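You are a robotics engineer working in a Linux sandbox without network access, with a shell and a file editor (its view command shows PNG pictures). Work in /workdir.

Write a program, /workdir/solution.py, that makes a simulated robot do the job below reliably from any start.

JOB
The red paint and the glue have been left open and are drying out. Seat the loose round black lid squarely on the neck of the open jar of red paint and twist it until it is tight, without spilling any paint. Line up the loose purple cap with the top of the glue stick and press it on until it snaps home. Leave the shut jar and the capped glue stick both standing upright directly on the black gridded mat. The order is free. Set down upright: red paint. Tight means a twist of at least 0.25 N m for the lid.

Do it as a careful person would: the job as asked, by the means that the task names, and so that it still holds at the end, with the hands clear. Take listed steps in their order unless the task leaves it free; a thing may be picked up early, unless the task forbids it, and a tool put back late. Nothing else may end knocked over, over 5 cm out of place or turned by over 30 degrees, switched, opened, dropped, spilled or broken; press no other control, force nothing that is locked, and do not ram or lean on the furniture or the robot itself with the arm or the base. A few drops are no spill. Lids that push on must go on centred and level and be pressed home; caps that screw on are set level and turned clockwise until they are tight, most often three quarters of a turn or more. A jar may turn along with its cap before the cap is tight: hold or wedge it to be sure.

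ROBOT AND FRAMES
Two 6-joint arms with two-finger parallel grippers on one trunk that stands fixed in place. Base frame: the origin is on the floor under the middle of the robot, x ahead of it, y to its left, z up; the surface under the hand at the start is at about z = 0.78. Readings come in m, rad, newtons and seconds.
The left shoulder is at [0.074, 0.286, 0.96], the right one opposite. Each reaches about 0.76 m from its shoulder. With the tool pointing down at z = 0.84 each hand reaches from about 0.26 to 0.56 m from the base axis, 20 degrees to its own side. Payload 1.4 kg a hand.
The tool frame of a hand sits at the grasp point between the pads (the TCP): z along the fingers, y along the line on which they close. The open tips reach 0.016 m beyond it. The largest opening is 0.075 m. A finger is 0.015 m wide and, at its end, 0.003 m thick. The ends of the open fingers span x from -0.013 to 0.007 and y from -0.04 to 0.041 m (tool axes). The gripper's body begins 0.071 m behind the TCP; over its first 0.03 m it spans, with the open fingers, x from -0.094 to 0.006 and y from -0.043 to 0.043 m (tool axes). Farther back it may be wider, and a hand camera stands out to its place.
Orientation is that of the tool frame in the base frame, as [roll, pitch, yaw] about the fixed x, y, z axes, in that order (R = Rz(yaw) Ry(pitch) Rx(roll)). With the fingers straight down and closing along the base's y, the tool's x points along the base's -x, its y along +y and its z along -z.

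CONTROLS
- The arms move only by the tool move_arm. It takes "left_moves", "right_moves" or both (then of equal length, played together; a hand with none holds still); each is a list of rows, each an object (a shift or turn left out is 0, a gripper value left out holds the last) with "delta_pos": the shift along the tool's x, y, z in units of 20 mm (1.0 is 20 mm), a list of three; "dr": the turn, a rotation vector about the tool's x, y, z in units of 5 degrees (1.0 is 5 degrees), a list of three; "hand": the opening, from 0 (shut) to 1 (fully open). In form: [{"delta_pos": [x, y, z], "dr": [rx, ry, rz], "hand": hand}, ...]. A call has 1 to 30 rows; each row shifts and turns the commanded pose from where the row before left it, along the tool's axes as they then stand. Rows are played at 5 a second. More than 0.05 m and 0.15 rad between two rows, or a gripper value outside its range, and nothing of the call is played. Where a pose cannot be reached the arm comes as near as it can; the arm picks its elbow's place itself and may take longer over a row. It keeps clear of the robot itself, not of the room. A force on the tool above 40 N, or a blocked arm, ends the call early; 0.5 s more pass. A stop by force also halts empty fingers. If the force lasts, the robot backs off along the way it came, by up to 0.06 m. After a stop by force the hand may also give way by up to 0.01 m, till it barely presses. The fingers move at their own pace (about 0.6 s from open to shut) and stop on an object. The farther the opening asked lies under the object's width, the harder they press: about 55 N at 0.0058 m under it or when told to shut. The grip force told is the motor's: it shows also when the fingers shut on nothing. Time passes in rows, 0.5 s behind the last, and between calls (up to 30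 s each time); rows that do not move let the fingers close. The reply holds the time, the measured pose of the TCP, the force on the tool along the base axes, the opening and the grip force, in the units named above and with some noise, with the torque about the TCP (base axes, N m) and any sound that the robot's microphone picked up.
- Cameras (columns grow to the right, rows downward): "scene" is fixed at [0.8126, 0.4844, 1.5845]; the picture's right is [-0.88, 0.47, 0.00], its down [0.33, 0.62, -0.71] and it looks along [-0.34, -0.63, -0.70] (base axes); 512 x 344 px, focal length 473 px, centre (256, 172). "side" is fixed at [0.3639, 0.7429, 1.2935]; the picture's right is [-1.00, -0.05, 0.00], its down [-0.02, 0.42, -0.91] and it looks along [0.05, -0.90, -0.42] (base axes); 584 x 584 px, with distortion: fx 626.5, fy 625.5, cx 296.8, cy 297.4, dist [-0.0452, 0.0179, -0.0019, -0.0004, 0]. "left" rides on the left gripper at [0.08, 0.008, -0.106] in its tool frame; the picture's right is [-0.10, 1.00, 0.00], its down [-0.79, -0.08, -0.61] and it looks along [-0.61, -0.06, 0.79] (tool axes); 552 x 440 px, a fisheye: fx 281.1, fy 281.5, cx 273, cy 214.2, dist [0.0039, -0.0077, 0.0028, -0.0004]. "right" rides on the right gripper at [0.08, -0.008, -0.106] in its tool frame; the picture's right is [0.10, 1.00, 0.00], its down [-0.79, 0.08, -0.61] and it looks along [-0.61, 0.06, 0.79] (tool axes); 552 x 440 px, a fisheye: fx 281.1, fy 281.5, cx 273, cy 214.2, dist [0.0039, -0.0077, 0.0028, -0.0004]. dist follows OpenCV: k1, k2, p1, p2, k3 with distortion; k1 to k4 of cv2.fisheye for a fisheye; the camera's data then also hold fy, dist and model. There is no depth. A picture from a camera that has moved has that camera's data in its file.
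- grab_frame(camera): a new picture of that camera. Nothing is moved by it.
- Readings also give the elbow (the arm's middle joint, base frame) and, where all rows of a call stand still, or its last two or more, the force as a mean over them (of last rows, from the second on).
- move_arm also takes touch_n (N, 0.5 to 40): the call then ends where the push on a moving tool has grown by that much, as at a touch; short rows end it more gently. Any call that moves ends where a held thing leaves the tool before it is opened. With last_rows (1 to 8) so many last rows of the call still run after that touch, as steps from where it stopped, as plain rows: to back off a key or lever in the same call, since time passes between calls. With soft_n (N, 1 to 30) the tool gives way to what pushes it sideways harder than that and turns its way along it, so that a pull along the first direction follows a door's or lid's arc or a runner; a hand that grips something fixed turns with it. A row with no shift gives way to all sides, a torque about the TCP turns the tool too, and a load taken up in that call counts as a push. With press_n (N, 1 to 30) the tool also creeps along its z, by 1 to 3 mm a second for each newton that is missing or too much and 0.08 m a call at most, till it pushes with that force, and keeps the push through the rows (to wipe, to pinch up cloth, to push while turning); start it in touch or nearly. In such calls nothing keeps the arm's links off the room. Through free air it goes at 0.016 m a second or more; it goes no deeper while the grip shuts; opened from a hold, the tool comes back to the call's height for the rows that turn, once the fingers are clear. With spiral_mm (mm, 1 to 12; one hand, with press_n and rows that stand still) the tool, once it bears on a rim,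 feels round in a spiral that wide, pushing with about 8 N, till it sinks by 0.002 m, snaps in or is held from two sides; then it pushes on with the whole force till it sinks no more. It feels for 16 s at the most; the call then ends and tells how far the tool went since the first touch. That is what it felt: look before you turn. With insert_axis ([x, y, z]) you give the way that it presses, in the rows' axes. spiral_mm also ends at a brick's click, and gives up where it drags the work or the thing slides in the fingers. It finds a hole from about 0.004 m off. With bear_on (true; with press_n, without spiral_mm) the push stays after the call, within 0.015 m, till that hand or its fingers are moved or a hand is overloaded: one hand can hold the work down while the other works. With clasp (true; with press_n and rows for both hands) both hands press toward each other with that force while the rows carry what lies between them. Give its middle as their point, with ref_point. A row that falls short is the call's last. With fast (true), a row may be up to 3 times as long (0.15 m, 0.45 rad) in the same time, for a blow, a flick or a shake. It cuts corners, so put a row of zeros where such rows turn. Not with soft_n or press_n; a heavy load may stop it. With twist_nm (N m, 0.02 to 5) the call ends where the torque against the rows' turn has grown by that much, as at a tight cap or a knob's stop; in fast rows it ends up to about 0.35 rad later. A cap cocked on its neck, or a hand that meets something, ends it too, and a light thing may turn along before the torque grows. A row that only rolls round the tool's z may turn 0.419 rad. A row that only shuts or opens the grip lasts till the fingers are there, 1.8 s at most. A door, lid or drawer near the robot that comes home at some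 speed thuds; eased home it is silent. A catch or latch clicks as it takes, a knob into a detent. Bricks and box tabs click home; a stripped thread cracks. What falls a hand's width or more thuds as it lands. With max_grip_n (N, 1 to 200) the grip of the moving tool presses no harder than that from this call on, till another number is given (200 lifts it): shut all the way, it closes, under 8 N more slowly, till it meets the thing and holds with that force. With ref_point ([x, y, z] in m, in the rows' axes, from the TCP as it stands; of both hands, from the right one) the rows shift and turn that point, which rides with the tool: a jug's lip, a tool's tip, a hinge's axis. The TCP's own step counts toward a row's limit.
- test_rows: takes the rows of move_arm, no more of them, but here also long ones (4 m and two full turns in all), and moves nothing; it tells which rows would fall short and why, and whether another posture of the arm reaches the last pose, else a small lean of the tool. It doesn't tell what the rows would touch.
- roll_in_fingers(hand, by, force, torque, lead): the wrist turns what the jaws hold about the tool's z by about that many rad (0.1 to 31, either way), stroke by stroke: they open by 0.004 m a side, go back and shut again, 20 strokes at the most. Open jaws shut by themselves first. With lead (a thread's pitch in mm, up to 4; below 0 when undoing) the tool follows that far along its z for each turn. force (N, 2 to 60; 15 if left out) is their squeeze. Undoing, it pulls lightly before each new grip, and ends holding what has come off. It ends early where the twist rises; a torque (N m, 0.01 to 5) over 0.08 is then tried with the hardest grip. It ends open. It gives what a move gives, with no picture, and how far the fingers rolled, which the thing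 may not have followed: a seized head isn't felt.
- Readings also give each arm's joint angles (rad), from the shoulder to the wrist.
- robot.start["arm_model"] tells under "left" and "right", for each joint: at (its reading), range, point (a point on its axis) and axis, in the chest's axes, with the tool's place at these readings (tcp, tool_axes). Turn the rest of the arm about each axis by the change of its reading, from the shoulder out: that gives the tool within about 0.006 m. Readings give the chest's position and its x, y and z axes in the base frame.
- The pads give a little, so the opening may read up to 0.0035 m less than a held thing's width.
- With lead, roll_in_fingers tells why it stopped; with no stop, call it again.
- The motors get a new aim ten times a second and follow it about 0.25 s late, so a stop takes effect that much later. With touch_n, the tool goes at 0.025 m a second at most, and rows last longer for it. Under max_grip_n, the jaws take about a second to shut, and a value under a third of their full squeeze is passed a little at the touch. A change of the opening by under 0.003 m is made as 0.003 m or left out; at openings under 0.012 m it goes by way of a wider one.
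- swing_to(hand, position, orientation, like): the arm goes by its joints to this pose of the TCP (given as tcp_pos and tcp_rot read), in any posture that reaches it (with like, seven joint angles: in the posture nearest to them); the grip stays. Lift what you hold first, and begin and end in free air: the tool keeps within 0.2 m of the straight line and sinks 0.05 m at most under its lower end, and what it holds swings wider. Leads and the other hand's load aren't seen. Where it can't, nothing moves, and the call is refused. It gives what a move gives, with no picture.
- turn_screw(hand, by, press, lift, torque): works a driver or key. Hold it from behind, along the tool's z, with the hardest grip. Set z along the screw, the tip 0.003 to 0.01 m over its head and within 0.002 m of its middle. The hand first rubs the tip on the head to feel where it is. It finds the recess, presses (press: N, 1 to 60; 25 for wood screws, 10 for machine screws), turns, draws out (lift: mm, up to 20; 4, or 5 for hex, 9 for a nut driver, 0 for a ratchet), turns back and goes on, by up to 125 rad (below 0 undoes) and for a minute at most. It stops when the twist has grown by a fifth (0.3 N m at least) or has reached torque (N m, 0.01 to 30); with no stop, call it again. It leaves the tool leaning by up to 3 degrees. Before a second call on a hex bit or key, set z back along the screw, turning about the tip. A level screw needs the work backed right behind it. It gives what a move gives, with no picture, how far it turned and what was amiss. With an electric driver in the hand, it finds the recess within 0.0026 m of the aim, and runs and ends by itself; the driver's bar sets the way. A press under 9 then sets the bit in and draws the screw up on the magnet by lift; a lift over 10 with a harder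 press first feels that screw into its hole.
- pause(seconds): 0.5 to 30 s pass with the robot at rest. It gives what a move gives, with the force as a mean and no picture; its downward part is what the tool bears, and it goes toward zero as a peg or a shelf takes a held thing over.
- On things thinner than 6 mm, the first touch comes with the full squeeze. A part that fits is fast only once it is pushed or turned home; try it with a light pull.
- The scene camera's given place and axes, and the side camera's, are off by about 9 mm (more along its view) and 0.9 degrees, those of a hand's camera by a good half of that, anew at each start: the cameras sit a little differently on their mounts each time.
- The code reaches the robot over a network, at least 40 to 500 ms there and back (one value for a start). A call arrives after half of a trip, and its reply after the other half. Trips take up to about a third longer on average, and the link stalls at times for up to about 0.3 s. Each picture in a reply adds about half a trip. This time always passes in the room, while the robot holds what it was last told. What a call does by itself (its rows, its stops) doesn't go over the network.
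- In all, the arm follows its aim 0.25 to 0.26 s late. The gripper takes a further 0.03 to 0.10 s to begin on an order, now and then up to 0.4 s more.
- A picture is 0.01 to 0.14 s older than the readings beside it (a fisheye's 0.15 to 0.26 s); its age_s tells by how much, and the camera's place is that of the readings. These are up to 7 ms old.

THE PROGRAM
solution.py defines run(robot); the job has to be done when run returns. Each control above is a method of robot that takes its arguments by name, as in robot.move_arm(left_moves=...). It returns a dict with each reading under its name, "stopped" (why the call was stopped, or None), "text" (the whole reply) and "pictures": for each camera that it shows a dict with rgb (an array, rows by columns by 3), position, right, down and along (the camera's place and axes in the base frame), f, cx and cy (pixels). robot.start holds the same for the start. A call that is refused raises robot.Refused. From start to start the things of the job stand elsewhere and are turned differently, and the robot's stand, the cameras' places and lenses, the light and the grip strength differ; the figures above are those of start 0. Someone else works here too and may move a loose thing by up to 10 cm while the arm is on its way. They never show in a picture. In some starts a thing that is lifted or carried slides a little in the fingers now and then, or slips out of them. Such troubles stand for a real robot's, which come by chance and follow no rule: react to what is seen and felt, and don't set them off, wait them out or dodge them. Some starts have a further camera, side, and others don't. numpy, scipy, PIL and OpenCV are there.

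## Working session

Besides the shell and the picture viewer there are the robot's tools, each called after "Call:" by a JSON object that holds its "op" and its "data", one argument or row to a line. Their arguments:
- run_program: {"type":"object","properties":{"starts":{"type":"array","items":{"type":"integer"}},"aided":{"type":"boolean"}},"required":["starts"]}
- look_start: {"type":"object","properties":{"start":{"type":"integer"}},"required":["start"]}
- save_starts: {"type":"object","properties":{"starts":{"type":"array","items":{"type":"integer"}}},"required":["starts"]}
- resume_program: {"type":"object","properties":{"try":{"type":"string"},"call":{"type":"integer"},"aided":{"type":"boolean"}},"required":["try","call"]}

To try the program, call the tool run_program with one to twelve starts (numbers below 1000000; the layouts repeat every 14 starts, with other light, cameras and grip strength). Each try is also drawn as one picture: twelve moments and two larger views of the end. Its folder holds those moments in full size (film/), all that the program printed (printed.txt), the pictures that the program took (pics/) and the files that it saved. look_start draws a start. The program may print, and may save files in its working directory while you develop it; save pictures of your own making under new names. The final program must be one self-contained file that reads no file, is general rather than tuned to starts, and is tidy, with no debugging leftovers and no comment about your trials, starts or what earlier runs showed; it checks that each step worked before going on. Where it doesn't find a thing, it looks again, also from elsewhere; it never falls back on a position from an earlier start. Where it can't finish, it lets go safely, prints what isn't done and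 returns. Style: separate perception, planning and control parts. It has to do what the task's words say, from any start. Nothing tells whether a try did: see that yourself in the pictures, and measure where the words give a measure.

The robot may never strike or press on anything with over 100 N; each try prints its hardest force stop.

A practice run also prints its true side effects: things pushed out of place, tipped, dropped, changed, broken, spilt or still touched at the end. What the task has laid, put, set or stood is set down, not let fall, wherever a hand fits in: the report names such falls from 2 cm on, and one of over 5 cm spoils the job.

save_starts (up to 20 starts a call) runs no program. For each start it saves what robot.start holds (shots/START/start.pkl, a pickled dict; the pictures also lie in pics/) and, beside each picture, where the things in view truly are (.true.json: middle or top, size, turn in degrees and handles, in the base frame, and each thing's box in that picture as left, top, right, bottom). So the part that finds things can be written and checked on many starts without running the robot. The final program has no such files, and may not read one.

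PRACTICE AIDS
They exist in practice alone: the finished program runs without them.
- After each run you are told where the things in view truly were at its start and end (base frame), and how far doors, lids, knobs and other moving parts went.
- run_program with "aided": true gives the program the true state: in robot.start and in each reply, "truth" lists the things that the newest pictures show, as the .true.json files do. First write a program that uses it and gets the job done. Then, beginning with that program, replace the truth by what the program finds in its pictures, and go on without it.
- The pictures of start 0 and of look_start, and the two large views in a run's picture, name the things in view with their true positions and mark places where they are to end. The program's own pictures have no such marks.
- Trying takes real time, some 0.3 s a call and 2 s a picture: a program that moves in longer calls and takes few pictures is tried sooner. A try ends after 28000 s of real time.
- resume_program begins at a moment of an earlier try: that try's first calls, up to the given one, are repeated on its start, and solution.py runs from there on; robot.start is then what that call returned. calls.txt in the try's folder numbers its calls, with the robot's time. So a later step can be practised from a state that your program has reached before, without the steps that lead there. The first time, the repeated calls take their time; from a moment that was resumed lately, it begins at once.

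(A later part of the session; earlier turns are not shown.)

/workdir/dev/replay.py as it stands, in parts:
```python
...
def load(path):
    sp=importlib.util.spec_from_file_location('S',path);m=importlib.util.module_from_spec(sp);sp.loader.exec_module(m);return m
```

View /workdir/pics/z.png

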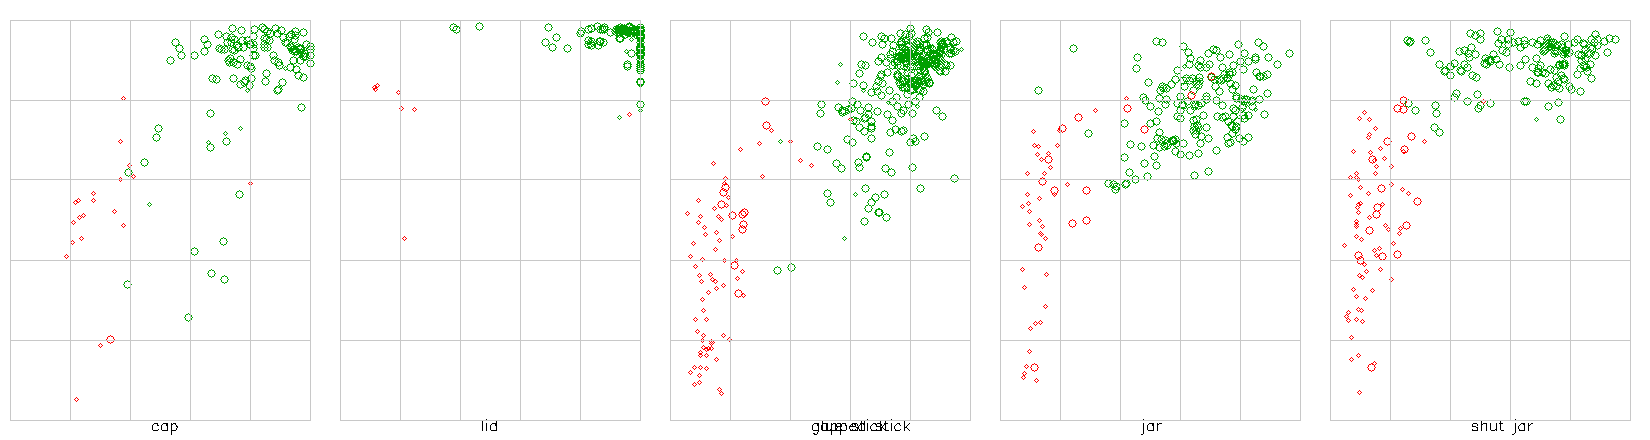

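```bash
cd /workdir && cat > /tmp/d.py <<'E'
import pickle,numpy as np
from scipy.optimize import minimize
np.set_printoptions(precision=2,suppress=True,linewidth=200)
o=pickle.load(open('/tmp/rule.pkl','rb'));N=np.array([x[0] for x in o]);A=np.array([x[3:] for x in o]);r,D,e,h,s,c,v=A.T
good=(e<7)&(r<.005)&(v>.3);bad=(e>10)&(v>.3);k=(good|bad)&(h>=15)
plain=(N=='cap')|(N=='lid')
old=(h>=15)&(s>np.where(h>=60,.15,np.where(c>.85,.22,np.where(plain&(c<.8),.5,.3))))&(c>.4)
print('n',good.sum(),bad.sum(),'old miss',(good&~old).sum(),'near',(good&~old&(D<.22)).sum(),'false',(bad&old).sum())
X=np.c_[s,c,np.minimum(h,80)/100,np.ones(len(s))][k];y=np.where(good,1,-1)[k];w=np.where(good&(D<.22),4,1)[k]
x=minimize(lambda x:(w*np.logaddexp(0,-y*(X@x))).sum(),np.zeros(4)).x;print(x/x[0])
for a,b in((.3,.005),(.3,.01),(.5,.01),(.4,.007)):
  for t in np.arange(.6,1.25,.1):
    n=(h>=15)&(s+a*c+b*h>t);print(a,b,round(t,2),(good&~n).sum(),(good&~n&(D<.22)).sum(),(bad&n).sum(),end=' | ')
  print()
E
python3 /tmp/d.py
```

```text
n 928 1438 old miss 17 near 11 false 25
[ 1.    0.39  0.81 -0.91]
0.3 0.005 0.6 5 1 43 | 0.3 0.005 0.7 7 2 21 | 0.3 0.005 0.8 12 6 14 | 0.3 0.005 0.9 20 14 7 | 0.3 0.005 1.0 37 27 5 | 0.3 0.005 1.1 79 53 3 | 0.3 0.005 1.2 129 75 2 | 
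0.3 0.01 0.6 4 0 100 | 0.3 0.01 0.7 4 0 62 | 0.3 0.01 0.8 5 1 34 | 0.3 0.01 0.9 9 3 21 | 0.3 0.01 1.0 12 6 14 | 0.3 0.01 1.1 17 10 9 | 0.3 0.01 1.2 31 20 5 | 
0.5 0.01 0.6 4 0 152 | 0.5 0.01 0.7 4 0 102 | 0.5 0.01 0.8 4 0 67 | 0.5 0.01 0.9 5 1 37 | 0.5 0.01 1.0 9 3 25 | 0.5 0.01 1.1 12 6 17 | 0.5 0.01 1.2 15 9 12 | 
0.4 0.007 0.6 4 0 86 | 0.4 0.007 0.7 4 0 51 | 0.4 0.007 0.8 7 2 27 | 0.4 0.007 0.9 10 4 17 | 0.4 0.007 1.0 15 9 12 | 0.4 0.007 1.1 26 18 6 | 0.4 0.007 1.2 45 28 5 | 
```

```bash
cd /workdir; wc -l src/*.py; cat src/p1.py
```

```text
   119 src/dev_rec.py
   623 src/p1.py
   237 src/p1b.py
   139 src/p2.py
   295 src/p3.py
   182 src/p4.py
   509 src/p5.py
    33 src/x1.py
    21 src/x10.py
    44 src/x2.py
    51 src/x3.py
    22 src/x4.py
    41 src/x5.py
    15 src/x6.py
    53 src/x7.py
    34 src/x8.py
    55 src/x9.py
    30 src/x_common.py
  2503 total
# ---------------------------------------------------------------- geometry
import collections
import contextlib
import functools

import cv2
import numpy as np
from scipy.spatial import cKDTree
from scipy.spatial.distance import cdist
from scipy.spatial.transform import Rotation

UP = np.array([0.0, 0.0, 1.0])
TABLE_Z = 0.78
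MAT_Z = TABLE_Z + 0.006
MAT_HALF = np.array([0.178, 0.254])
GRID_PITCH = 0.0254
GRID_CELLS = (12, 18)
TIP = np.array([0.0065, 0.0014, 0.013])   # fingertip's corner nearest the camera; y from the pad outward


def rot(v):
    return cv2.Rodrigues(np.asarray(v, float))[0]


def rotvec(R):
    return Rotation.from_matrix(R).as_rotvec()


def pose(R, p):
    T = np.eye(4)
    T[:3, :3], T[:3, 3] = R, p
    return T


def inv(T):
    return pose(T[:3, :3].T, -T[:3, :3].T @ T[:3, 3])


def apply(T, points):
    return np.asarray(points) @ T[:3, :3].T + T[:3, 3]


def nudged(T, x):
    """T shifted by x[:3] and turned about its own origin by x[3:], both along the outer axes."""
    return pose(rot(x[3:]) @ T[:3, :3], T[:3, 3] + x[:3])


def raised(T, height):
    return pose(T[:3, :3], T[:3, 3] + UP * height)


def difference(A, B):
    """The nudge that takes pose B to pose A."""
    return np.r_[A[:3, 3] - B[:3, 3], rotvec(A[:3, :3] @ B[:3, :3].T)]


def cross(a, b):
    return np.array([a[1] * b[2] - a[2] * b[1], a[2] * b[0] - a[0] * b[2], a[0] * b[1] - a[1] * b[0]])


def unit(v):
    return v / (np.linalg.norm(v, axis=-1, keepdims=True) + 1e-12)


def orthonormal(R):
    U, _, V = np.linalg.svd(R)
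    return U @ V


def sigmoid(x):
    return 0.5 + 0.5 * np.tanh(0.5 * x)


def sample(image, uv, smooth=False):
    """Image values at sub-pixel places uv[..., 2]."""
    flat = uv.reshape(-1, 2).astype(np.float32)
    count = len(flat)
    flat = np.concatenate([flat, np.zeros((-count % 256 + 256, 2), np.float32)]).reshape(-1, 256, 2)
    out = cv2.remap(image, flat, None, cv2.INTER_CUBIC if smooth else cv2.INTER_LINEAR,
                    borderMode=cv2.BORDER_REPLICATE)
    return out.reshape((-1,) + image.shape[2:])[:count].reshape(uv.shape[:-1] + image.shape[2:])


def jacobian(function, size, step=1e-5):
    base = function(np.zeros(size))
    return base, np.stack([(function(d) - base) / step for d in np.eye(size) * step], -1)


# ---------------------------------------------------------------- perception

RED, PURPLE, WHITE, BLACK, OTHER = range(5)


def blank(mask, uv, margin):
    """Zero the convex hull of these pixels in the mask."""
    hull = cv2.convexHull(np.round(np.clip(uv, -2000, 2000)).astype(np.int32))
    cv2.fillConvexPoly(mask, hull, 0)
    cv2.polylines(mask, [hull], True, 0, 2 * margin)


class Picture:
    """One picture with its lens and its pose T (camera to base)."""

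    def __init__(self, data):
        self.rgb = data["rgb"].astype(np.float32)
        self.gray = cv2.cvtColor(self.rgb, cv2.COLOR_RGB2GRAY)
        self.focal = np.array([data["f"], data.get("fy", data["f"])])
        self.centre = np.array([data["cx"], data["cy"]])
        self.fisheye = data.get("model") == "fisheye"
        self.dist = np.array(data.get("dist", np.zeros(5)), float)
        self.T = pose(orthonormal(np.array([data["right"], data["down"], data["along"]]).T), data["position"])
        self.clear = np.zeros(self.gray.shape, np.float32)
        self.clear[3:-3, 3:-3] = 1
        if self.fisheye:
            v, u = np.indices(self.gray.shape)
            self.clear[np.hypot(u - self.centre[0], v - self.centre[1]) > 0.53 * self.gray.shape[1]] = 0
        self.locked, self.doubt = False, None     # whether the grid fixed T, and T's covariance
        self._colours = None

    def pixels(self, local):
        x, y, z = local[..., 0], local[..., 1], local[..., 2]
        k = self.dist
        if self.fisheye:
            r = np.hypot(x, y) + 1e-12
            t = np.arctan2(r, z)
            s = t * t
            gain = t * (1 + s * (k[0] + s * (k[1] + s * (k[2] + s * k[3])))) / r
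            return np.stack([x * gain, y * gain], -1) * self.focal + self.centre
        z = np.maximum(z, 1e-3)
        x, y = np.clip(x / z, -1.2, 1.2), np.clip(y / z, -1.2, 1.2)
        s = x * x + y * y
        gain = 1 + s * (k[0] + s * (k[1] + s * k[4]))
        return np.stack([x * gain + 2 * k[2] * x * y + k[3] * (s + 2 * x * x),
                         y * gain + k[2] * (s + 2 * y * y) + 2 * k[3] * x * y], -1) * self.focal + self.centre

    def project(self, points, T=None):
        T = self.T if T is None else T
        return self.pixels((np.asarray(points) - T[:3, 3]) @ T[:3, :3])

    def rays(self, uv):
        """Unit rays in the camera's axes."""
        m = (np.asarray(uv, float) - self.centre) / self.focal
        k = self.dist
        if self.fisheye:
            d = np.linalg.norm(m, axis=-1, keepdims=True) + 1e-12
            t = d
            for _ in range(4):
                s = t * t
                t = d / (1 + s * (k[0] + s * (k[1] + s * (k[2] + s * k[3]))))
            return np.concatenate([m * np.sin(t) / d, np.cos(t)], -1)
        ray = np.concatenate([m, np.ones(m.shape[:-1] + (1,))], -1)
        for _ in range(5):
            ray[..., :2] += m - (self.pixels(ray) - self.centre) / self.focal
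        return unit(ray)

    def on_plane(self, uv, z):
        """Where pixels meet the level plane at z; far away for those that miss it."""
        d = self.rays(uv) @ self.T[:3, :3].T
        return self.T[:3, 3] + d * ((z - self.T[2, 3]) / np.minimum(d[..., 2], -1e-3))[..., None]

    def clear_of(self, things):
        """The mask of the pixels to be trusted, less those that these things [(shape, pose)] cover."""
        clear = self.clear.copy()
        for shape, T in things:
            blank(clear, self.project(apply(T, shape.edges(np.array([1.0, 0, 1]), 0.01)[0])), 2)
        return clear

    @property
    def colours(self):
        """Per pixel, how much it looks red, purple, white and black, judged against the wood around."""
        if self._colours is None:
            uv = np.stack(np.meshgrid(np.arange(0, self.gray.shape[1], 3), np.arange(0, self.gray.shape[0], 3)), -1)
            p = self.on_plane(uv, TABLE_Z)
            rgb = self.rgb[::3, ::3]
            wood = ((np.abs(p[..., 0] - 0.45) < 0.2) & (np.abs(p[..., 1]) < 0.45) & (self.clear[::3, ::3] > 0)
                    & (rgb[..., 0] > 1.2 * rgb[..., 2]) & (rgb[..., 0] < 1.6 * rgb[..., 1]) & (rgb[..., 0] > 90))
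            tone = np.median(rgb[wood], 0) if wood.sum() > 50 else np.array([200.0, 158.0, 120.0])
            balance = (np.array([0.78, 0.62, 0.47]) / tone).astype(np.float32)
            r, g, b = cv2.split(cv2.GaussianBlur(self.rgb, (0, 0), 0.6) * balance + np.float32(0.04))
            red = sigmoid((np.log(r / g) - 0.68) / 0.07) * sigmoid((np.log(r / b) - 0.6) / 0.1)
            purple = sigmoid((np.log(b / g) - 0.25) / 0.06) * sigmoid((np.log(r / g) + 0.05) / 0.05)
            plain = (1 - red) * (1 - purple)
            white = plain * sigmoid((np.log(b / r) + 0.3) / 0.04) * sigmoid((g - 0.42) / 0.04)
            black = plain * sigmoid((0.42 - r) / 0.035)
            self._colours = cv2.merge([red, purple, white, black]).astype(np.float32)
        return self._colours


def hide_gripper(picture, mount, gap, margin):
    """Mask out the hand in its own camera's picture; mount is the camera's pose in the tool frame."""
    def hide(corners):
        c = np.array(corners, float)
        edges = c[:, None, None] + (c[None, :, None] - c[:, None, None]) * np.linspace(0, 1, 5)[:, None]
        blank(picture.clear, picture.project(edges.reshape(-1, 3), mount), margin)
    for side in (-1, 1):
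        y = lambda out: side * (gap / 2 + out)
        hide([(0.0065, y(0), 0.013), (0.0065, y(0.002), 0.013), (-0.001, y(0), 0.013),
              (0.006, y(0.0085), -0.016), (-0.02, y(0), -0.016)])
        hide([(0.006, y(0.0085), -0.016), (-0.02, y(0), -0.016), (0.006, y(0), -0.016),
              (0.006, y(0.018), -0.04), (0.006, y(0), -0.045), (-0.045, y(0), -0.045)])
        hide([(0.006, y(0.018), -0.04), (0.006, y(0), -0.045), (-0.045, y(0), -0.045),
              (0.008, y(0.024), -0.075), (-0.094, y(0), -0.071), (-0.094, y(0.024), -0.075)])
    hide([(x, y, z) for x in (-0.094, 0.006) for y in (-0.05, 0.05) for z in (-0.068, -0.1)])
    picture.clear[int(picture.project([0.0, 0.0, -0.08], mount)[1]):] = 0


def find_fingertip(gray, guess):
    """The pixel of a dark fingertip against a bright ground, or None."""
    x0, y0 = int(guess[0]) - 45, int(guess[1]) - 45
    zoom = cv2.resize(gray[y0:y0 + 100, x0:x0 + 90], None, fx=4, fy=4, interpolation=cv2.INTER_CUBIC)
    ground, finger = np.percentile(zoom[:160], 60), np.percentile(zoom[300:], 15)
    count, labels, stats, _ = cv2.connectedComponentsWithStats((zoom < (ground + finger) / 2).astype(np.uint8))
    if count < 2 or ground < finger + 50:
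        return None
    blob = labels == 1 + np.argmax(stats[1:, cv2.CC_STAT_AREA])
    rows, cols = np.nonzero(blob)
    top = rows.min()
    if not 8 < top < 310 or any(blob[top + 4 * d].sum() > 4 * w for d, w in ((2, 9), (10, 20), (20, 32))):
        return None
    return (np.array([cols[rows <= top + 5].mean(), top - 0.5]) + 0.5) / 4 - 0.5 + (x0, y0)


def mount_from_fingertips(pictures, mount, gap):
    """The camera's pose in the tool frame that puts both fingertips where they show, or None.

    Over pictures from several places only the fingers stay dark, as they ride with the camera."""
    picture, brightest = pictures[0], np.max([p.gray for p in pictures], 0)
    tips = np.array([[TIP[0], side * (gap / 2 + TIP[1]), TIP[2]] for side in (-1, 1)])
    seen = [find_fingertip(brightest, uv) for uv in picture.project(tips, mount)]
    if any(uv is None for uv in seen):
        return None
    weight = np.diag(1 / np.array([0.005] * 3 + [0.006] * 3) ** 2)
    x = np.zeros(6)
    for _ in range(4):
        e, J = jacobian(lambda d: (picture.project(tips, nudged(mount, x + d)) - seen).ravel() / 0.25, 6)
        x -= np.linalg.solve(J.T @ J + weight, J.T @ e + weight @ x)
    return nudged(mount, x) if x @ weight @ x < 36 else None


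class Shape:
    """A round thing: the height at which it is gripped, and its outline from foot to top.

    Each corner of the outline has a radius and a height in mm, and the colour up to the next one."""

    def __init__(self, name, grip_mm, outline):
        self.name, self.grip_height, self.outline = name, grip_mm / 1000, outline
        self.r, self.z = np.array([o[:2] for o in outline], float).T / 1000
        self.colour = np.array([o[2] for o in outline[:-1]])
        self.height, self.radius = self.z.max(), self.r.max()
        self.plain = len(set(self.colour)) == 1
        self.topple = np.arctan2(self.radius, self.height / 2)      # the lean from which it no longer rights itself

    def end_for_end(self, T):
        return T @ pose(np.diag([1.0, -1.0, -1.0]), UP * self.height)

    def distance(self, T, points):
        """How far these points are from the cylinder that holds the thing at pose T."""
        local = apply(inv(T), points)
        beside = np.linalg.norm(local[..., :2], axis=-1) - self.radius
        return np.hypot(np.maximum(beside, 0), np.maximum(np.abs(local[..., 2] - self.height / 2) - self.height / 2, 0))

    def cast(self, eye, rays):
        """Colour of, and distance to, the first surface on each ray (the thing's own frame); OTHER for a miss."""
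        d = rays[:, None]
        r0, z0, dr, dz = self.r[:-1], self.z[:-1], np.diff(self.r), np.diff(self.z)
        flat = np.abs(dz) < 1e-7
        slope = dr / np.where(flat, 1, dz)
        radius0, growth = r0 + slope * (eye[2] - z0), slope * d[..., 2]
        a = d[..., 0] ** 2 + d[..., 1] ** 2 - growth ** 2 + 1e-14
        b = eye[0] * d[..., 0] + eye[1] * d[..., 1] - radius0 * growth
        disc = b * b - a * (eye[0] ** 2 + eye[1] ** 2 - radius0 ** 2)
        root = np.sqrt(np.maximum(disc, 0))
        level = (z0 - eye[2]) / (d[..., 2] + 1e-14)
        best = np.full(level.shape, np.inf)
        for sign in (-1, 1):
            t = np.where(flat, level, (-b + sign * root) / a)
            p = eye + d * t[..., None]
            part = np.where(flat, (np.hypot(p[..., 0], p[..., 1]) - r0) / (dr + 1e-14), (p[..., 2] - z0) / (dz + 1e-14))
            best = np.minimum(best, np.where((flat | (disc > 0)) & (t > 0) & (part >= 0) & (part <= 1), t, np.inf))
        depth = best.min(1)
        return np.where(np.isfinite(depth), self.colour[best.argmin(1)], OTHER), depth

    def edges(self, eye, spacing):
        """Points and directions along the rims and the side contours seen from eye."""
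        points, along = [], []
        for r, z in zip(self.r, self.z):
            if r > 0:
                a = np.linspace(0, 2 * np.pi, max(16, int(2 * np.pi * r / spacing)), endpoint=False)
                points.append(np.c_[r * np.cos(a), r * np.sin(a), np.full(len(a), z)])
                along.append(np.c_[-np.sin(a), np.cos(a), np.zeros(len(a))])
        for r, z, dr, dz in zip(self.r, self.z, np.diff(self.r), np.diff(self.z)):
            cosine = (r + dr / dz * (eye[2] - z)) / np.hypot(eye[0], eye[1]) if dz > 0 else 2
            if abs(cosine) < 1:
                count = max(1, int(dz / spacing))
                f = (np.arange(count) + 0.5)[:, None] / count
                for a in np.arctan2(eye[1], eye[0]) + np.arccos(cosine) * np.array([-1, 1]):
                    step = np.array([dr * np.cos(a), dr * np.sin(a), dz])
                    points.append(np.array([r * np.cos(a), r * np.sin(a), z]) + f * step)
                    along.append(np.tile(unit(step), (count, 1)))
        return np.concatenate(points), np.concatenate(along)


def cast_scene(picture, things, uv):
    """Colour, distance and index of the nearest of things [(shape, pose)] at each pixel."""
    rays = picture.rays(uv) @ picture.T[:3, :3].T
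    hits = [shape.cast(apply(inv(T), picture.T[:3, 3]), rays @ T[:3, :3]) for shape, T in things]
    colours, depths = np.array([h[0] for h in hits]), np.array([h[1] for h in hits])
    first = depths.argmin(0)
    return colours[first, np.arange(len(uv))], depths.min(0), first


def likeness(colours, expected):
    """How well sampled colours fit the expected ones; the jar's white label may stand in for its red."""
    like = np.take_along_axis(colours, np.broadcast_to(expected, colours.shape[:-1])[..., None], -1)[..., 0]
    return like + 0.7 * colours[..., WHITE] * (expected == RED)


def match_edges(picture, shape, T, reach, others=()):
    """Find the thing's colour edges within reach pixels of where pose T puts them.

    Returns the edge points (own frame), the pixels found, the edges' normals, and how many were looked for."""
< truncated lines 342-377 >
... (0.25, 0.5, 0.75):
        for i in range(-6, 7):
            points += [(i, j + f, 0) for j in range(-9, 9)]
            across += [(1, 0, 0)] * 18
        for j in range(-9, 10):
            points += [(i + f, j, 0) for i in range(-6, 6)]
            across += [(0, 1, 0)] * 12
    return np.array(points) * GRID_PITCH, np.array(across, float)


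GRID_POINTS, GRID_ACROSS = grid_lines()


def ridges(picture):
    """How much each pixel looks like a thin bright line on a dark ground."""
    fine = cv2.GaussianBlur(picture.gray, (0, 0), 0.8)
    dark = cv2.erode(fine, np.ones((7, 7))) < 120
    return (fine - cv2.GaussianBlur(picture.gray, (0, 0), 2.5)) * dark * picture.clear


def match_grid(picture, ridge, T, mat, share):
    """Find the grid lines within a share of their pitch of where camera pose T and mat pose mat put them."""
    points, across = apply(mat, GRID_POINTS), GRID_ACROSS @ mat[:3, :3].T
    uv = picture.project(points, T)
    tangent = unit(picture.project(points + 1e-3 * np.cross(UP, across), T) - uv)
    normal = np.c_[-tangent[:, 1], tangent[:, 0]]
    pitch = np.abs(((picture.project(points + 1e-3 * across, T) - uv) * normal).sum(1)) * GRID_PITCH * 1e3
    keep = (pitch > 5) & (sample(picture.clear, uv) > 0.99)
    points, uv, normal, reach = points[keep], uv[keep], normal[keep], np.maximum(pitch[keep] * share, 1.5)
    steps = np.linspace(-1, 1, 17)
    values = sample(ridge, uv[:, None] + normal[:, None] * (steps * reach[:, None])[..., None], True)
    peak = values.argmax(1)
    good = (peak > 0) & (peak < 16) & (values.max(1) > 3)
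    a, b, c = (values[good, peak[good] + k] for k in (-1, 0, 1))
    offset = (steps[peak[good]] + (a - c) / np.minimum(a - 2 * b + c, -1e-6) / 16) * reach[good]
    return points[good], uv[good] + normal[good] * offset[:, None], normal[good], len(uv)


def grid_contrast(picture, ridge, T, mat):
    """For the weaker way of the grid, how much brighter its solid lines show than the dashed ones midway between them."""
    across = GRID_ACROSS * GRID_PITCH / 2
    uv = picture.project(apply(mat, GRID_POINTS + across * np.array([0, -1, 1])[:, None, None]), T)
    seen = (sample(picture.clear, uv) > 0.99).all(0) & (np.linalg.norm(uv[1] - uv[2], axis=1) > 6)
    solid, before, after = np.clip(sample(ridge, uv), 0, None)
    return min((solid[way].sum() + 10) / ((before + after)[way].sum() / 2 + 30) for way in (GRID_ACROSS[:, :2].T > 0) & seen)


def square_to_grid(picture, mat):
    """The camera's orientation that makes the straight edges on and near the mat run along its sides."""
    smooth = cv2.GaussianBlur(picture.gray, (0, 0), 0.7)
    gx, gy = cv2.Scharr(smooth, -1, 1, 0) / 32, cv2.Scharr(smooth, -1, 0, 1) / 32
    xx, xy, yy = (cv2.GaussianBlur(m, (0, 0), 1.5) for m in (gx * gx, gx * gy, gy * gy))
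    straight = np.hypot(xx - yy, 2 * xy) > 0.8 * (xx + yy)
    v, u = np.nonzero(straight & (gx * gx + gy * gy > 6) & (cv2.erode(picture.clear, np.ones((5, 5))) > 0))
    uv = np.c_[u, v].astype(float)
    near = (np.abs(apply(inv(mat), picture.on_plane(uv, MAT_Z))[:, :2]) < MAT_HALF + 0.04).all(1)
    angle = 0.5 * np.arctan2(2 * xy, xx - yy)[v, u][near]
    uv = uv[near]
    rays = picture.rays(uv) @ picture.T[:3, :3].T
    planes = unit(np.cross(rays, picture.rays(uv + 0.5 * np.c_[-np.sin(angle), np.cos(angle)]) @ picture.T[:3, :3].T))

    def angles(turn):
        axes = rot(turn).T @ mat[:3, :2]
        return planes @ axes / np.sqrt(1.001 - (rays @ axes) ** 2)

    turn = np.zeros(3)
    for scale in (0.15, 0.1, 0.1, 0.07, 0.05, 0.05, 0.04, 0.04, 0.03, 0.03):
        e, J = jacobian(lambda d: angles(turn + d), 3)
        pick = np.arange(len(e)), np.abs(e).argmin(1)
        e, J = e[pick], J[pick]
        w = 1 / (1 + (e / scale) ** 2) ** 2
        turn -= np.linalg.solve((J.T * w) @ J + 0.3 * np.eye(3), (J.T * w) @ e + 0.3 * turn)
    return rot(turn) @ picture.T[:3, :3]


def slide_onto_grid(picture, ridge, T, mat, span):
    """The shift of camera pose T, up to span in height and half a cell sideways, that fits the solid lines best."""
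    places = [np.arange(-half - 0.05, half + 0.05, 0.001) for half in MAT_HALF]
    plane = np.stack(np.meshgrid(*places, [0.0], indexing="ij"), -1)[:, :, 0]
    eye = apply(inv(mat), T[:3, 3])
    lines = np.clip(sample(ridge, picture.project(apply(mat, plane), T)), 0, 15)
    lines *= np.linalg.norm(plane - eye, axis=-1) < 3 * eye[2]
    rises, shifts = np.arange(-span, span, 0.001), np.arange(-GRID_PITCH / 2, GRID_PITCH / 2, 0.0005)
    scale = (eye[2] / (eye[2] + rises))[:, None, None]
    scores = []
    for axis, run in enumerate([(1, 7), (7, 1)]):
        profile = cv2.erode(lines, np.ones(run)).sum(1 - axis)
        teeth = (np.arange(GRID_CELLS[axis] + 1) - GRID_CELLS[axis] / 2) * GRID_PITCH
        scores.append(np.interp(eye[axis] + (teeth - eye[axis] - shifts[:, None]) * scale, places[axis], profile).sum(-1))
    best = (scores[0].max(1) + scores[1].max(1)).argmax()
    shift = [shifts[scores[0][best].argmax()], shifts[scores[1][best].argmax()], rises[best]]
    return pose(T[:3, :3], T[:3, 3] + mat[:3, :3] @ shift)


def count_cells(picture, T, mat):
    """Camera pose T, moved by whole grid cells so that the mat's rim lies where the picture turns from mat to wood."""
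    cells = np.arange(-2, 3) * GRID_PITCH
    for axis in (0, 1):
        rim = np.zeros((2, 2, 60, 3))
        rim[..., 1 - axis] = np.linspace(-0.9, 0.9, 60) * MAT_HALF[1 - axis]
        rim[..., axis] = np.outer(MAT_HALF[axis] + np.array([0.007, -0.007]), [-1, 1])[..., None]
        uv = picture.project(apply(mat, rim) - cells[:, None, None, None, None] * mat[:3, axis], T)
        wood, clear = sample(woodness(picture), uv), sample(picture.clear, uv)
        score = ((wood[:, 0] - wood[:, 1]) * clear[:, 0] * clear[:, 1]).sum((1, 2))
        T = pose(T[:3, :3], T[:3, 3] + cells[(score - 40 * np.abs(cells)).argmax()] * mat[:3, axis])
    return T


def woodness(picture):
    """Per pixel, 1 for the bright, warm table and 0 for the dark, neutral mat."""
    return (np.clip((picture.rgb[..., 0] - picture.rgb[..., 2]) / 40, 0, 1) + np.clip((picture.gray - 70) / 80, 0, 1)) / 2


def find_mat(pictures):
    """The mat's rough pose from where its rim shows best, or None."""
    cell = 0.005
    xs, ys = np.arange(0.2, 1.15, cell), np.arange(-0.65, 0.65, cell)
    plane = np.stack(np.meshgrid(xs, ys, [MAT_Z], indexing="ij"), -1)[:, :, 0]
    wood = 0
    for picture in pictures:
        uv = picture.project(plane)
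        wood = wood + (sample(woodness(picture), uv) - 0.5) * sample(picture.clear, uv) * (0.4 if picture.fisheye else 1)
    offsets = np.stack(np.meshgrid(*[np.arange(-68, 69) * cell] * 2, [0], indexing="ij"), -1)[:, :, 0]
    best = (0.25, None)
    for yaw in np.radians(np.arange(-20, 21)):
        beyond = (np.abs(offsets @ rot([0, 0, yaw]))[..., :2] - MAT_HALF).max(-1)
        template = np.clip(beyond / 0.008, -1, 1) * np.clip((0.03 - np.abs(beyond)) / 0.01, 0, 1)
        score = cv2.filter2D(wood, -1, template / np.abs(template).sum(), borderType=cv2.BORDER_CONSTANT)
        i, j = np.unravel_index(score.argmax(), score.shape)
        if score[i, j] > best[0] / 2.5:
            best = (2.5 * score[i, j], pose(rot([0, 0, yaw]), plane[i, j]))
    return best[1]


def lock_onto_grid(picture, ridge, T, mat, prior):
    """Refine camera pose T on the grid. Returns the pose, its information matrix, the lines hit and their share."""
    x = np.zeros(6)
    for share in (0.3, 0.2, 0.15, 0.1, 0.1):
        points, found, normal, tried = match_grid(picture, ridge, nudged(T, x), mat, share)
        if len(points) < 30:
            return T, np.zeros((6, 6)), 0, 0.0
        for _ in range(3):
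            e, J = jacobian(lambda d: ((picture.project(points, nudged(T, x + d)) - found) * normal).sum(1), 6)
            w = 1 / (1 + (e / (5 * share)) ** 2) ** 2
            H = (J.T * w) @ J
            x -= np.linalg.solve(H + prior, (J.T * w) @ e + prior @ x)
    hits = int((np.abs(e) < 0.5).sum())
    return nudged(T, x), H, hits, hits / tried


def pose_from_grid(picture, mat, doubt):
    """The camera's pose by the grid, with its information matrix, or None; doubt is the covariance of picture.T."""
    ridge, prior = ridges(picture), np.linalg.inv(doubt)
    spread = np.sqrt(np.trace(doubt[:3, :3]) + 0.04 * np.trace(doubt[3:, 3:]))
    best = (0.0, None)
    for afresh in (False, True):
        T = picture.T
        if afresh:
            T = pose(square_to_grid(picture, mat), T[:3, 3])
            T = slide_onto_grid(picture, ridge, T, mat, np.clip(2 * spread, 0.008, 0.03))
            T = count_cells(picture, lock_onto_grid(picture, ridge, T, mat, np.diag([1e4] * 3 + [1e3] * 3))[0], mat)
        elif spread > 0.02:
            continue
        T, H, hits, share = lock_onto_grid(picture, ridge, T, mat, prior / 9)
        contrast, jump = grid_contrast(picture, ridge, T, mat), difference(T, picture.T)
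        plausible = jump @ np.linalg.solve(4 * doubt + np.linalg.inv(H + prior / 100), jump) < 25
        if plausible and hits > (250 if spread > 0.02 else 60) and contrast > 1.4 and hits * contrast > best[0]:
            best = (hits * contrast, (T, H))
            if share > 0.6 and contrast > 2:
                break
    return best[1]


CAP_HOME, LID_START, LID_HOME = 0.062, 0.052, 0.049     # heights of their lower rims over the stick's and the jar's foot
JAR = Shape("jar", 22, [(0, 0, RED), (24.15, 0, RED), (26.15, 3.2, RED), (26.15, 30, RED), (23, 38.7, RED),
                        (19.82, 44.1, BLACK), (22.44, 44.1, BLACK), (22.44, 46.3, BLACK), (19.82, 46.3, RED),
                        (19.82, 58.07, RED), (17.8, 58.07, RED), (17.8, 30, RED), (0, 30, RED)])
STICK = Shape("glue stick", 45, [(0, 0, PURPLE), (11.6, 0, PURPLE), (11.6, 15, WHITE), (11.6, 55.9, PURPLE),
                                 (11.6, 61.1, PURPLE), (9.71, 61.1, PURPLE), (9.71, 71.5, PURPLE), (8.59, 71.5, WHITE),
                                 (8.59, 78.7, WHITE), (0, 78.7, WHITE)])
CAP = Shape("cap", 17, [(0, 0, PURPLE), (11.36, 0, PURPLE), (11.36, 25.4, PURPLE), (0, 25.4, PURPLE)])
LID = Shape("lid", 11, [(0, 0, BLACK), (22.67, 0, BLACK), (22.67, 11.56, BLACK), (21.87, 12.36, BLACK), (0, 12.36, BLACK)])
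CAPPED_STICK = Shape("capped stick", 48, STICK.outline[:4] + [(11.36, 87.4, PURPLE), (0, 87.4, PURPLE)])
PURPLE_MIDDLE = {CAP: 0.0127, STICK: 0.0637, CAPPED_STICK: 0.0716}     # of the part that shows best when they lie


def lidded_jar(height):
    """The jar with its lid's rim at this height."""
    lid = [(r, z + 1000 * height, colour) for r, z, colour in LID.outline[1:]]
    return Shape("shut jar", 57.5, JAR.outline[:9] + [(19.82, 1000 * height, BLACK)] + lid)


def level_axes(aside):
    """Axes ahead, aside and up, as rows."""
    aside = unit(aside * np.array([1, 1, 0]))
    return np.array([cross(aside, UP), aside, UP])


def fit_pose(picture, shape, T, spread, reaches, others=(), aside=(0, 1, 0)):
    """Refine a thing's pose T on its edges, within the spread for its shift ahead, aside and up, its roll and its pitch.

    Returns the pose, the number of edge points that lie on the outline and their share of those looked for."""
    axes = np.kron(np.eye(2), level_axes(aside))
    prior = axes.T @ np.diag(1 / np.r_[spread, 0.2] ** 2) @ axes
    x = np.zeros(6)
    for reach in reaches:
        points, found, normal, tried = match_edges(picture, shape, nudged(T, x), reach, others)
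        if len(points) < 8:
            return T, 0, 0.0
        for _ in range(3):
            e, J = jacobian(lambda d: ((picture.project(apply(nudged(T, x + d), points)) - found) * normal).sum(1), 6)
            w = 1 / (1 + (e / (0.35 * reach)) ** 2) ** 2
            x -= np.linalg.solve((J.T * w) @ J + prior, (J.T * w) @ e + prior @ x)
    hits = int((np.abs(e) < 0.7).sum())
    return nudged(T, x), hits, hits / tried


def probes(shape):
    """Points on and just beside a standing thing, with x toward the viewer, and the colours expected on it."""
    heights = np.linspace(0.1, 0.9, 3 + int(shape.height / 0.012)) * shape.height
    on, expected = [], []
    for z in heights:
        colour, depth = shape.cast(np.array([1.0, 0, z]), np.array([[-1.0, 0, 0]]))
        on += [((1 - depth[0]) * np.cos(a), (1 - depth[0]) * np.sin(a), z) for a in (-0.7, 0, 0.7)]
        expected += [colour[0]] * 3
    ring = np.array([(np.cos(a), np.sin(a), 0) for a in np.arange(8) * np.pi / 4])
    on += list(ring * 0.6 * shape.r[shape.z == shape.height].max() + UP * shape.height)
    expected += [shape.colour[-1]] * 8
    beside = ring * (shape.radius + 0.006)
    beside = np.r_[beside[[-2, -1, 0, 1, 2]], beside[2:7] + UP * shape.height, beside[[2, 6]] + UP * shape.height / 2]
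    return np.array(on), np.array(expected), beside


def score_places(picture, mask, shape, places):
    """For each place on the table, how much the picture looks as if the thing stood there."""
    on, expected, beside = probes(shape)
    toward = unit((picture.T[:3, 3] - places) * [1, 1, 0])
    axes = np.stack([toward, np.cross(UP, toward), np.broadcast_to(UP, toward.shape)], 1)
    uv = picture.project(places[:, None] + np.r_[on, beside] @ axes)
    colours, clear = sample(picture.colours, uv), sample(mask, uv)
    like, seen = likeness(colours[:, :len(on)], expected), clear[:, :len(on)]
    own = (colours[:, :len(on), shape.colour[0]] * seen).sum(1) / (expected == shape.colour[0]).sum()
    spill = (colours[:, len(on):, shape.colour[0]] * clear[:, len(on):] + 0.3 * (1 - clear[:, len(on):])).mean(1)
    return ((like * seen).sum(1) / (0.5 * seen.sum(1) + 0.5 * len(on)) - spill) * np.minimum(1, own / 0.4)


def agreement(picture, shape, T, others=()):
    """How well the colours within the thing's outline fit (0 to 1), and the share of it that is in plain view."""
    box = picture.project(apply(T, [(x, y, z) for x in (-shape.radius, shape.radius)
                                    for y in (-shape.radius, shape.radius) for z in (0, shape.height)]))
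    uv = np.stack(np.meshgrid(*np.linspace(box.min(0), box.max(0), 24).T), -1).reshape(-1, 2)
    whole = (cast_scene(picture, [(shape, T)], uv)[0] != OTHER).sum()
    expected, _, first = cast_scene(picture, [(shape, T)] + list(others), uv)
    mine = (expected != OTHER) & (first == 0) & (sample(picture.clear, uv) > 0.9)
    if not mine.any():
        return 0.0, 0.0
    return float(likeness(sample(picture.colours, uv[mine]), expected[mine]).mean()), mine.sum() / whole


def search(picture, shape, places, others=()):
    """The best few of these places for a standing thing, leaving out what other known things cover."""
    score = score_places(picture, picture.clear_of(others), shape, places)
    found = []
    while len(found) < 3 and score.max() > 0.3:
        found.append(places[score.argmax()])
        score[np.linalg.norm(places - found[-1], axis=1) < 0.025] = 0
    return found
```

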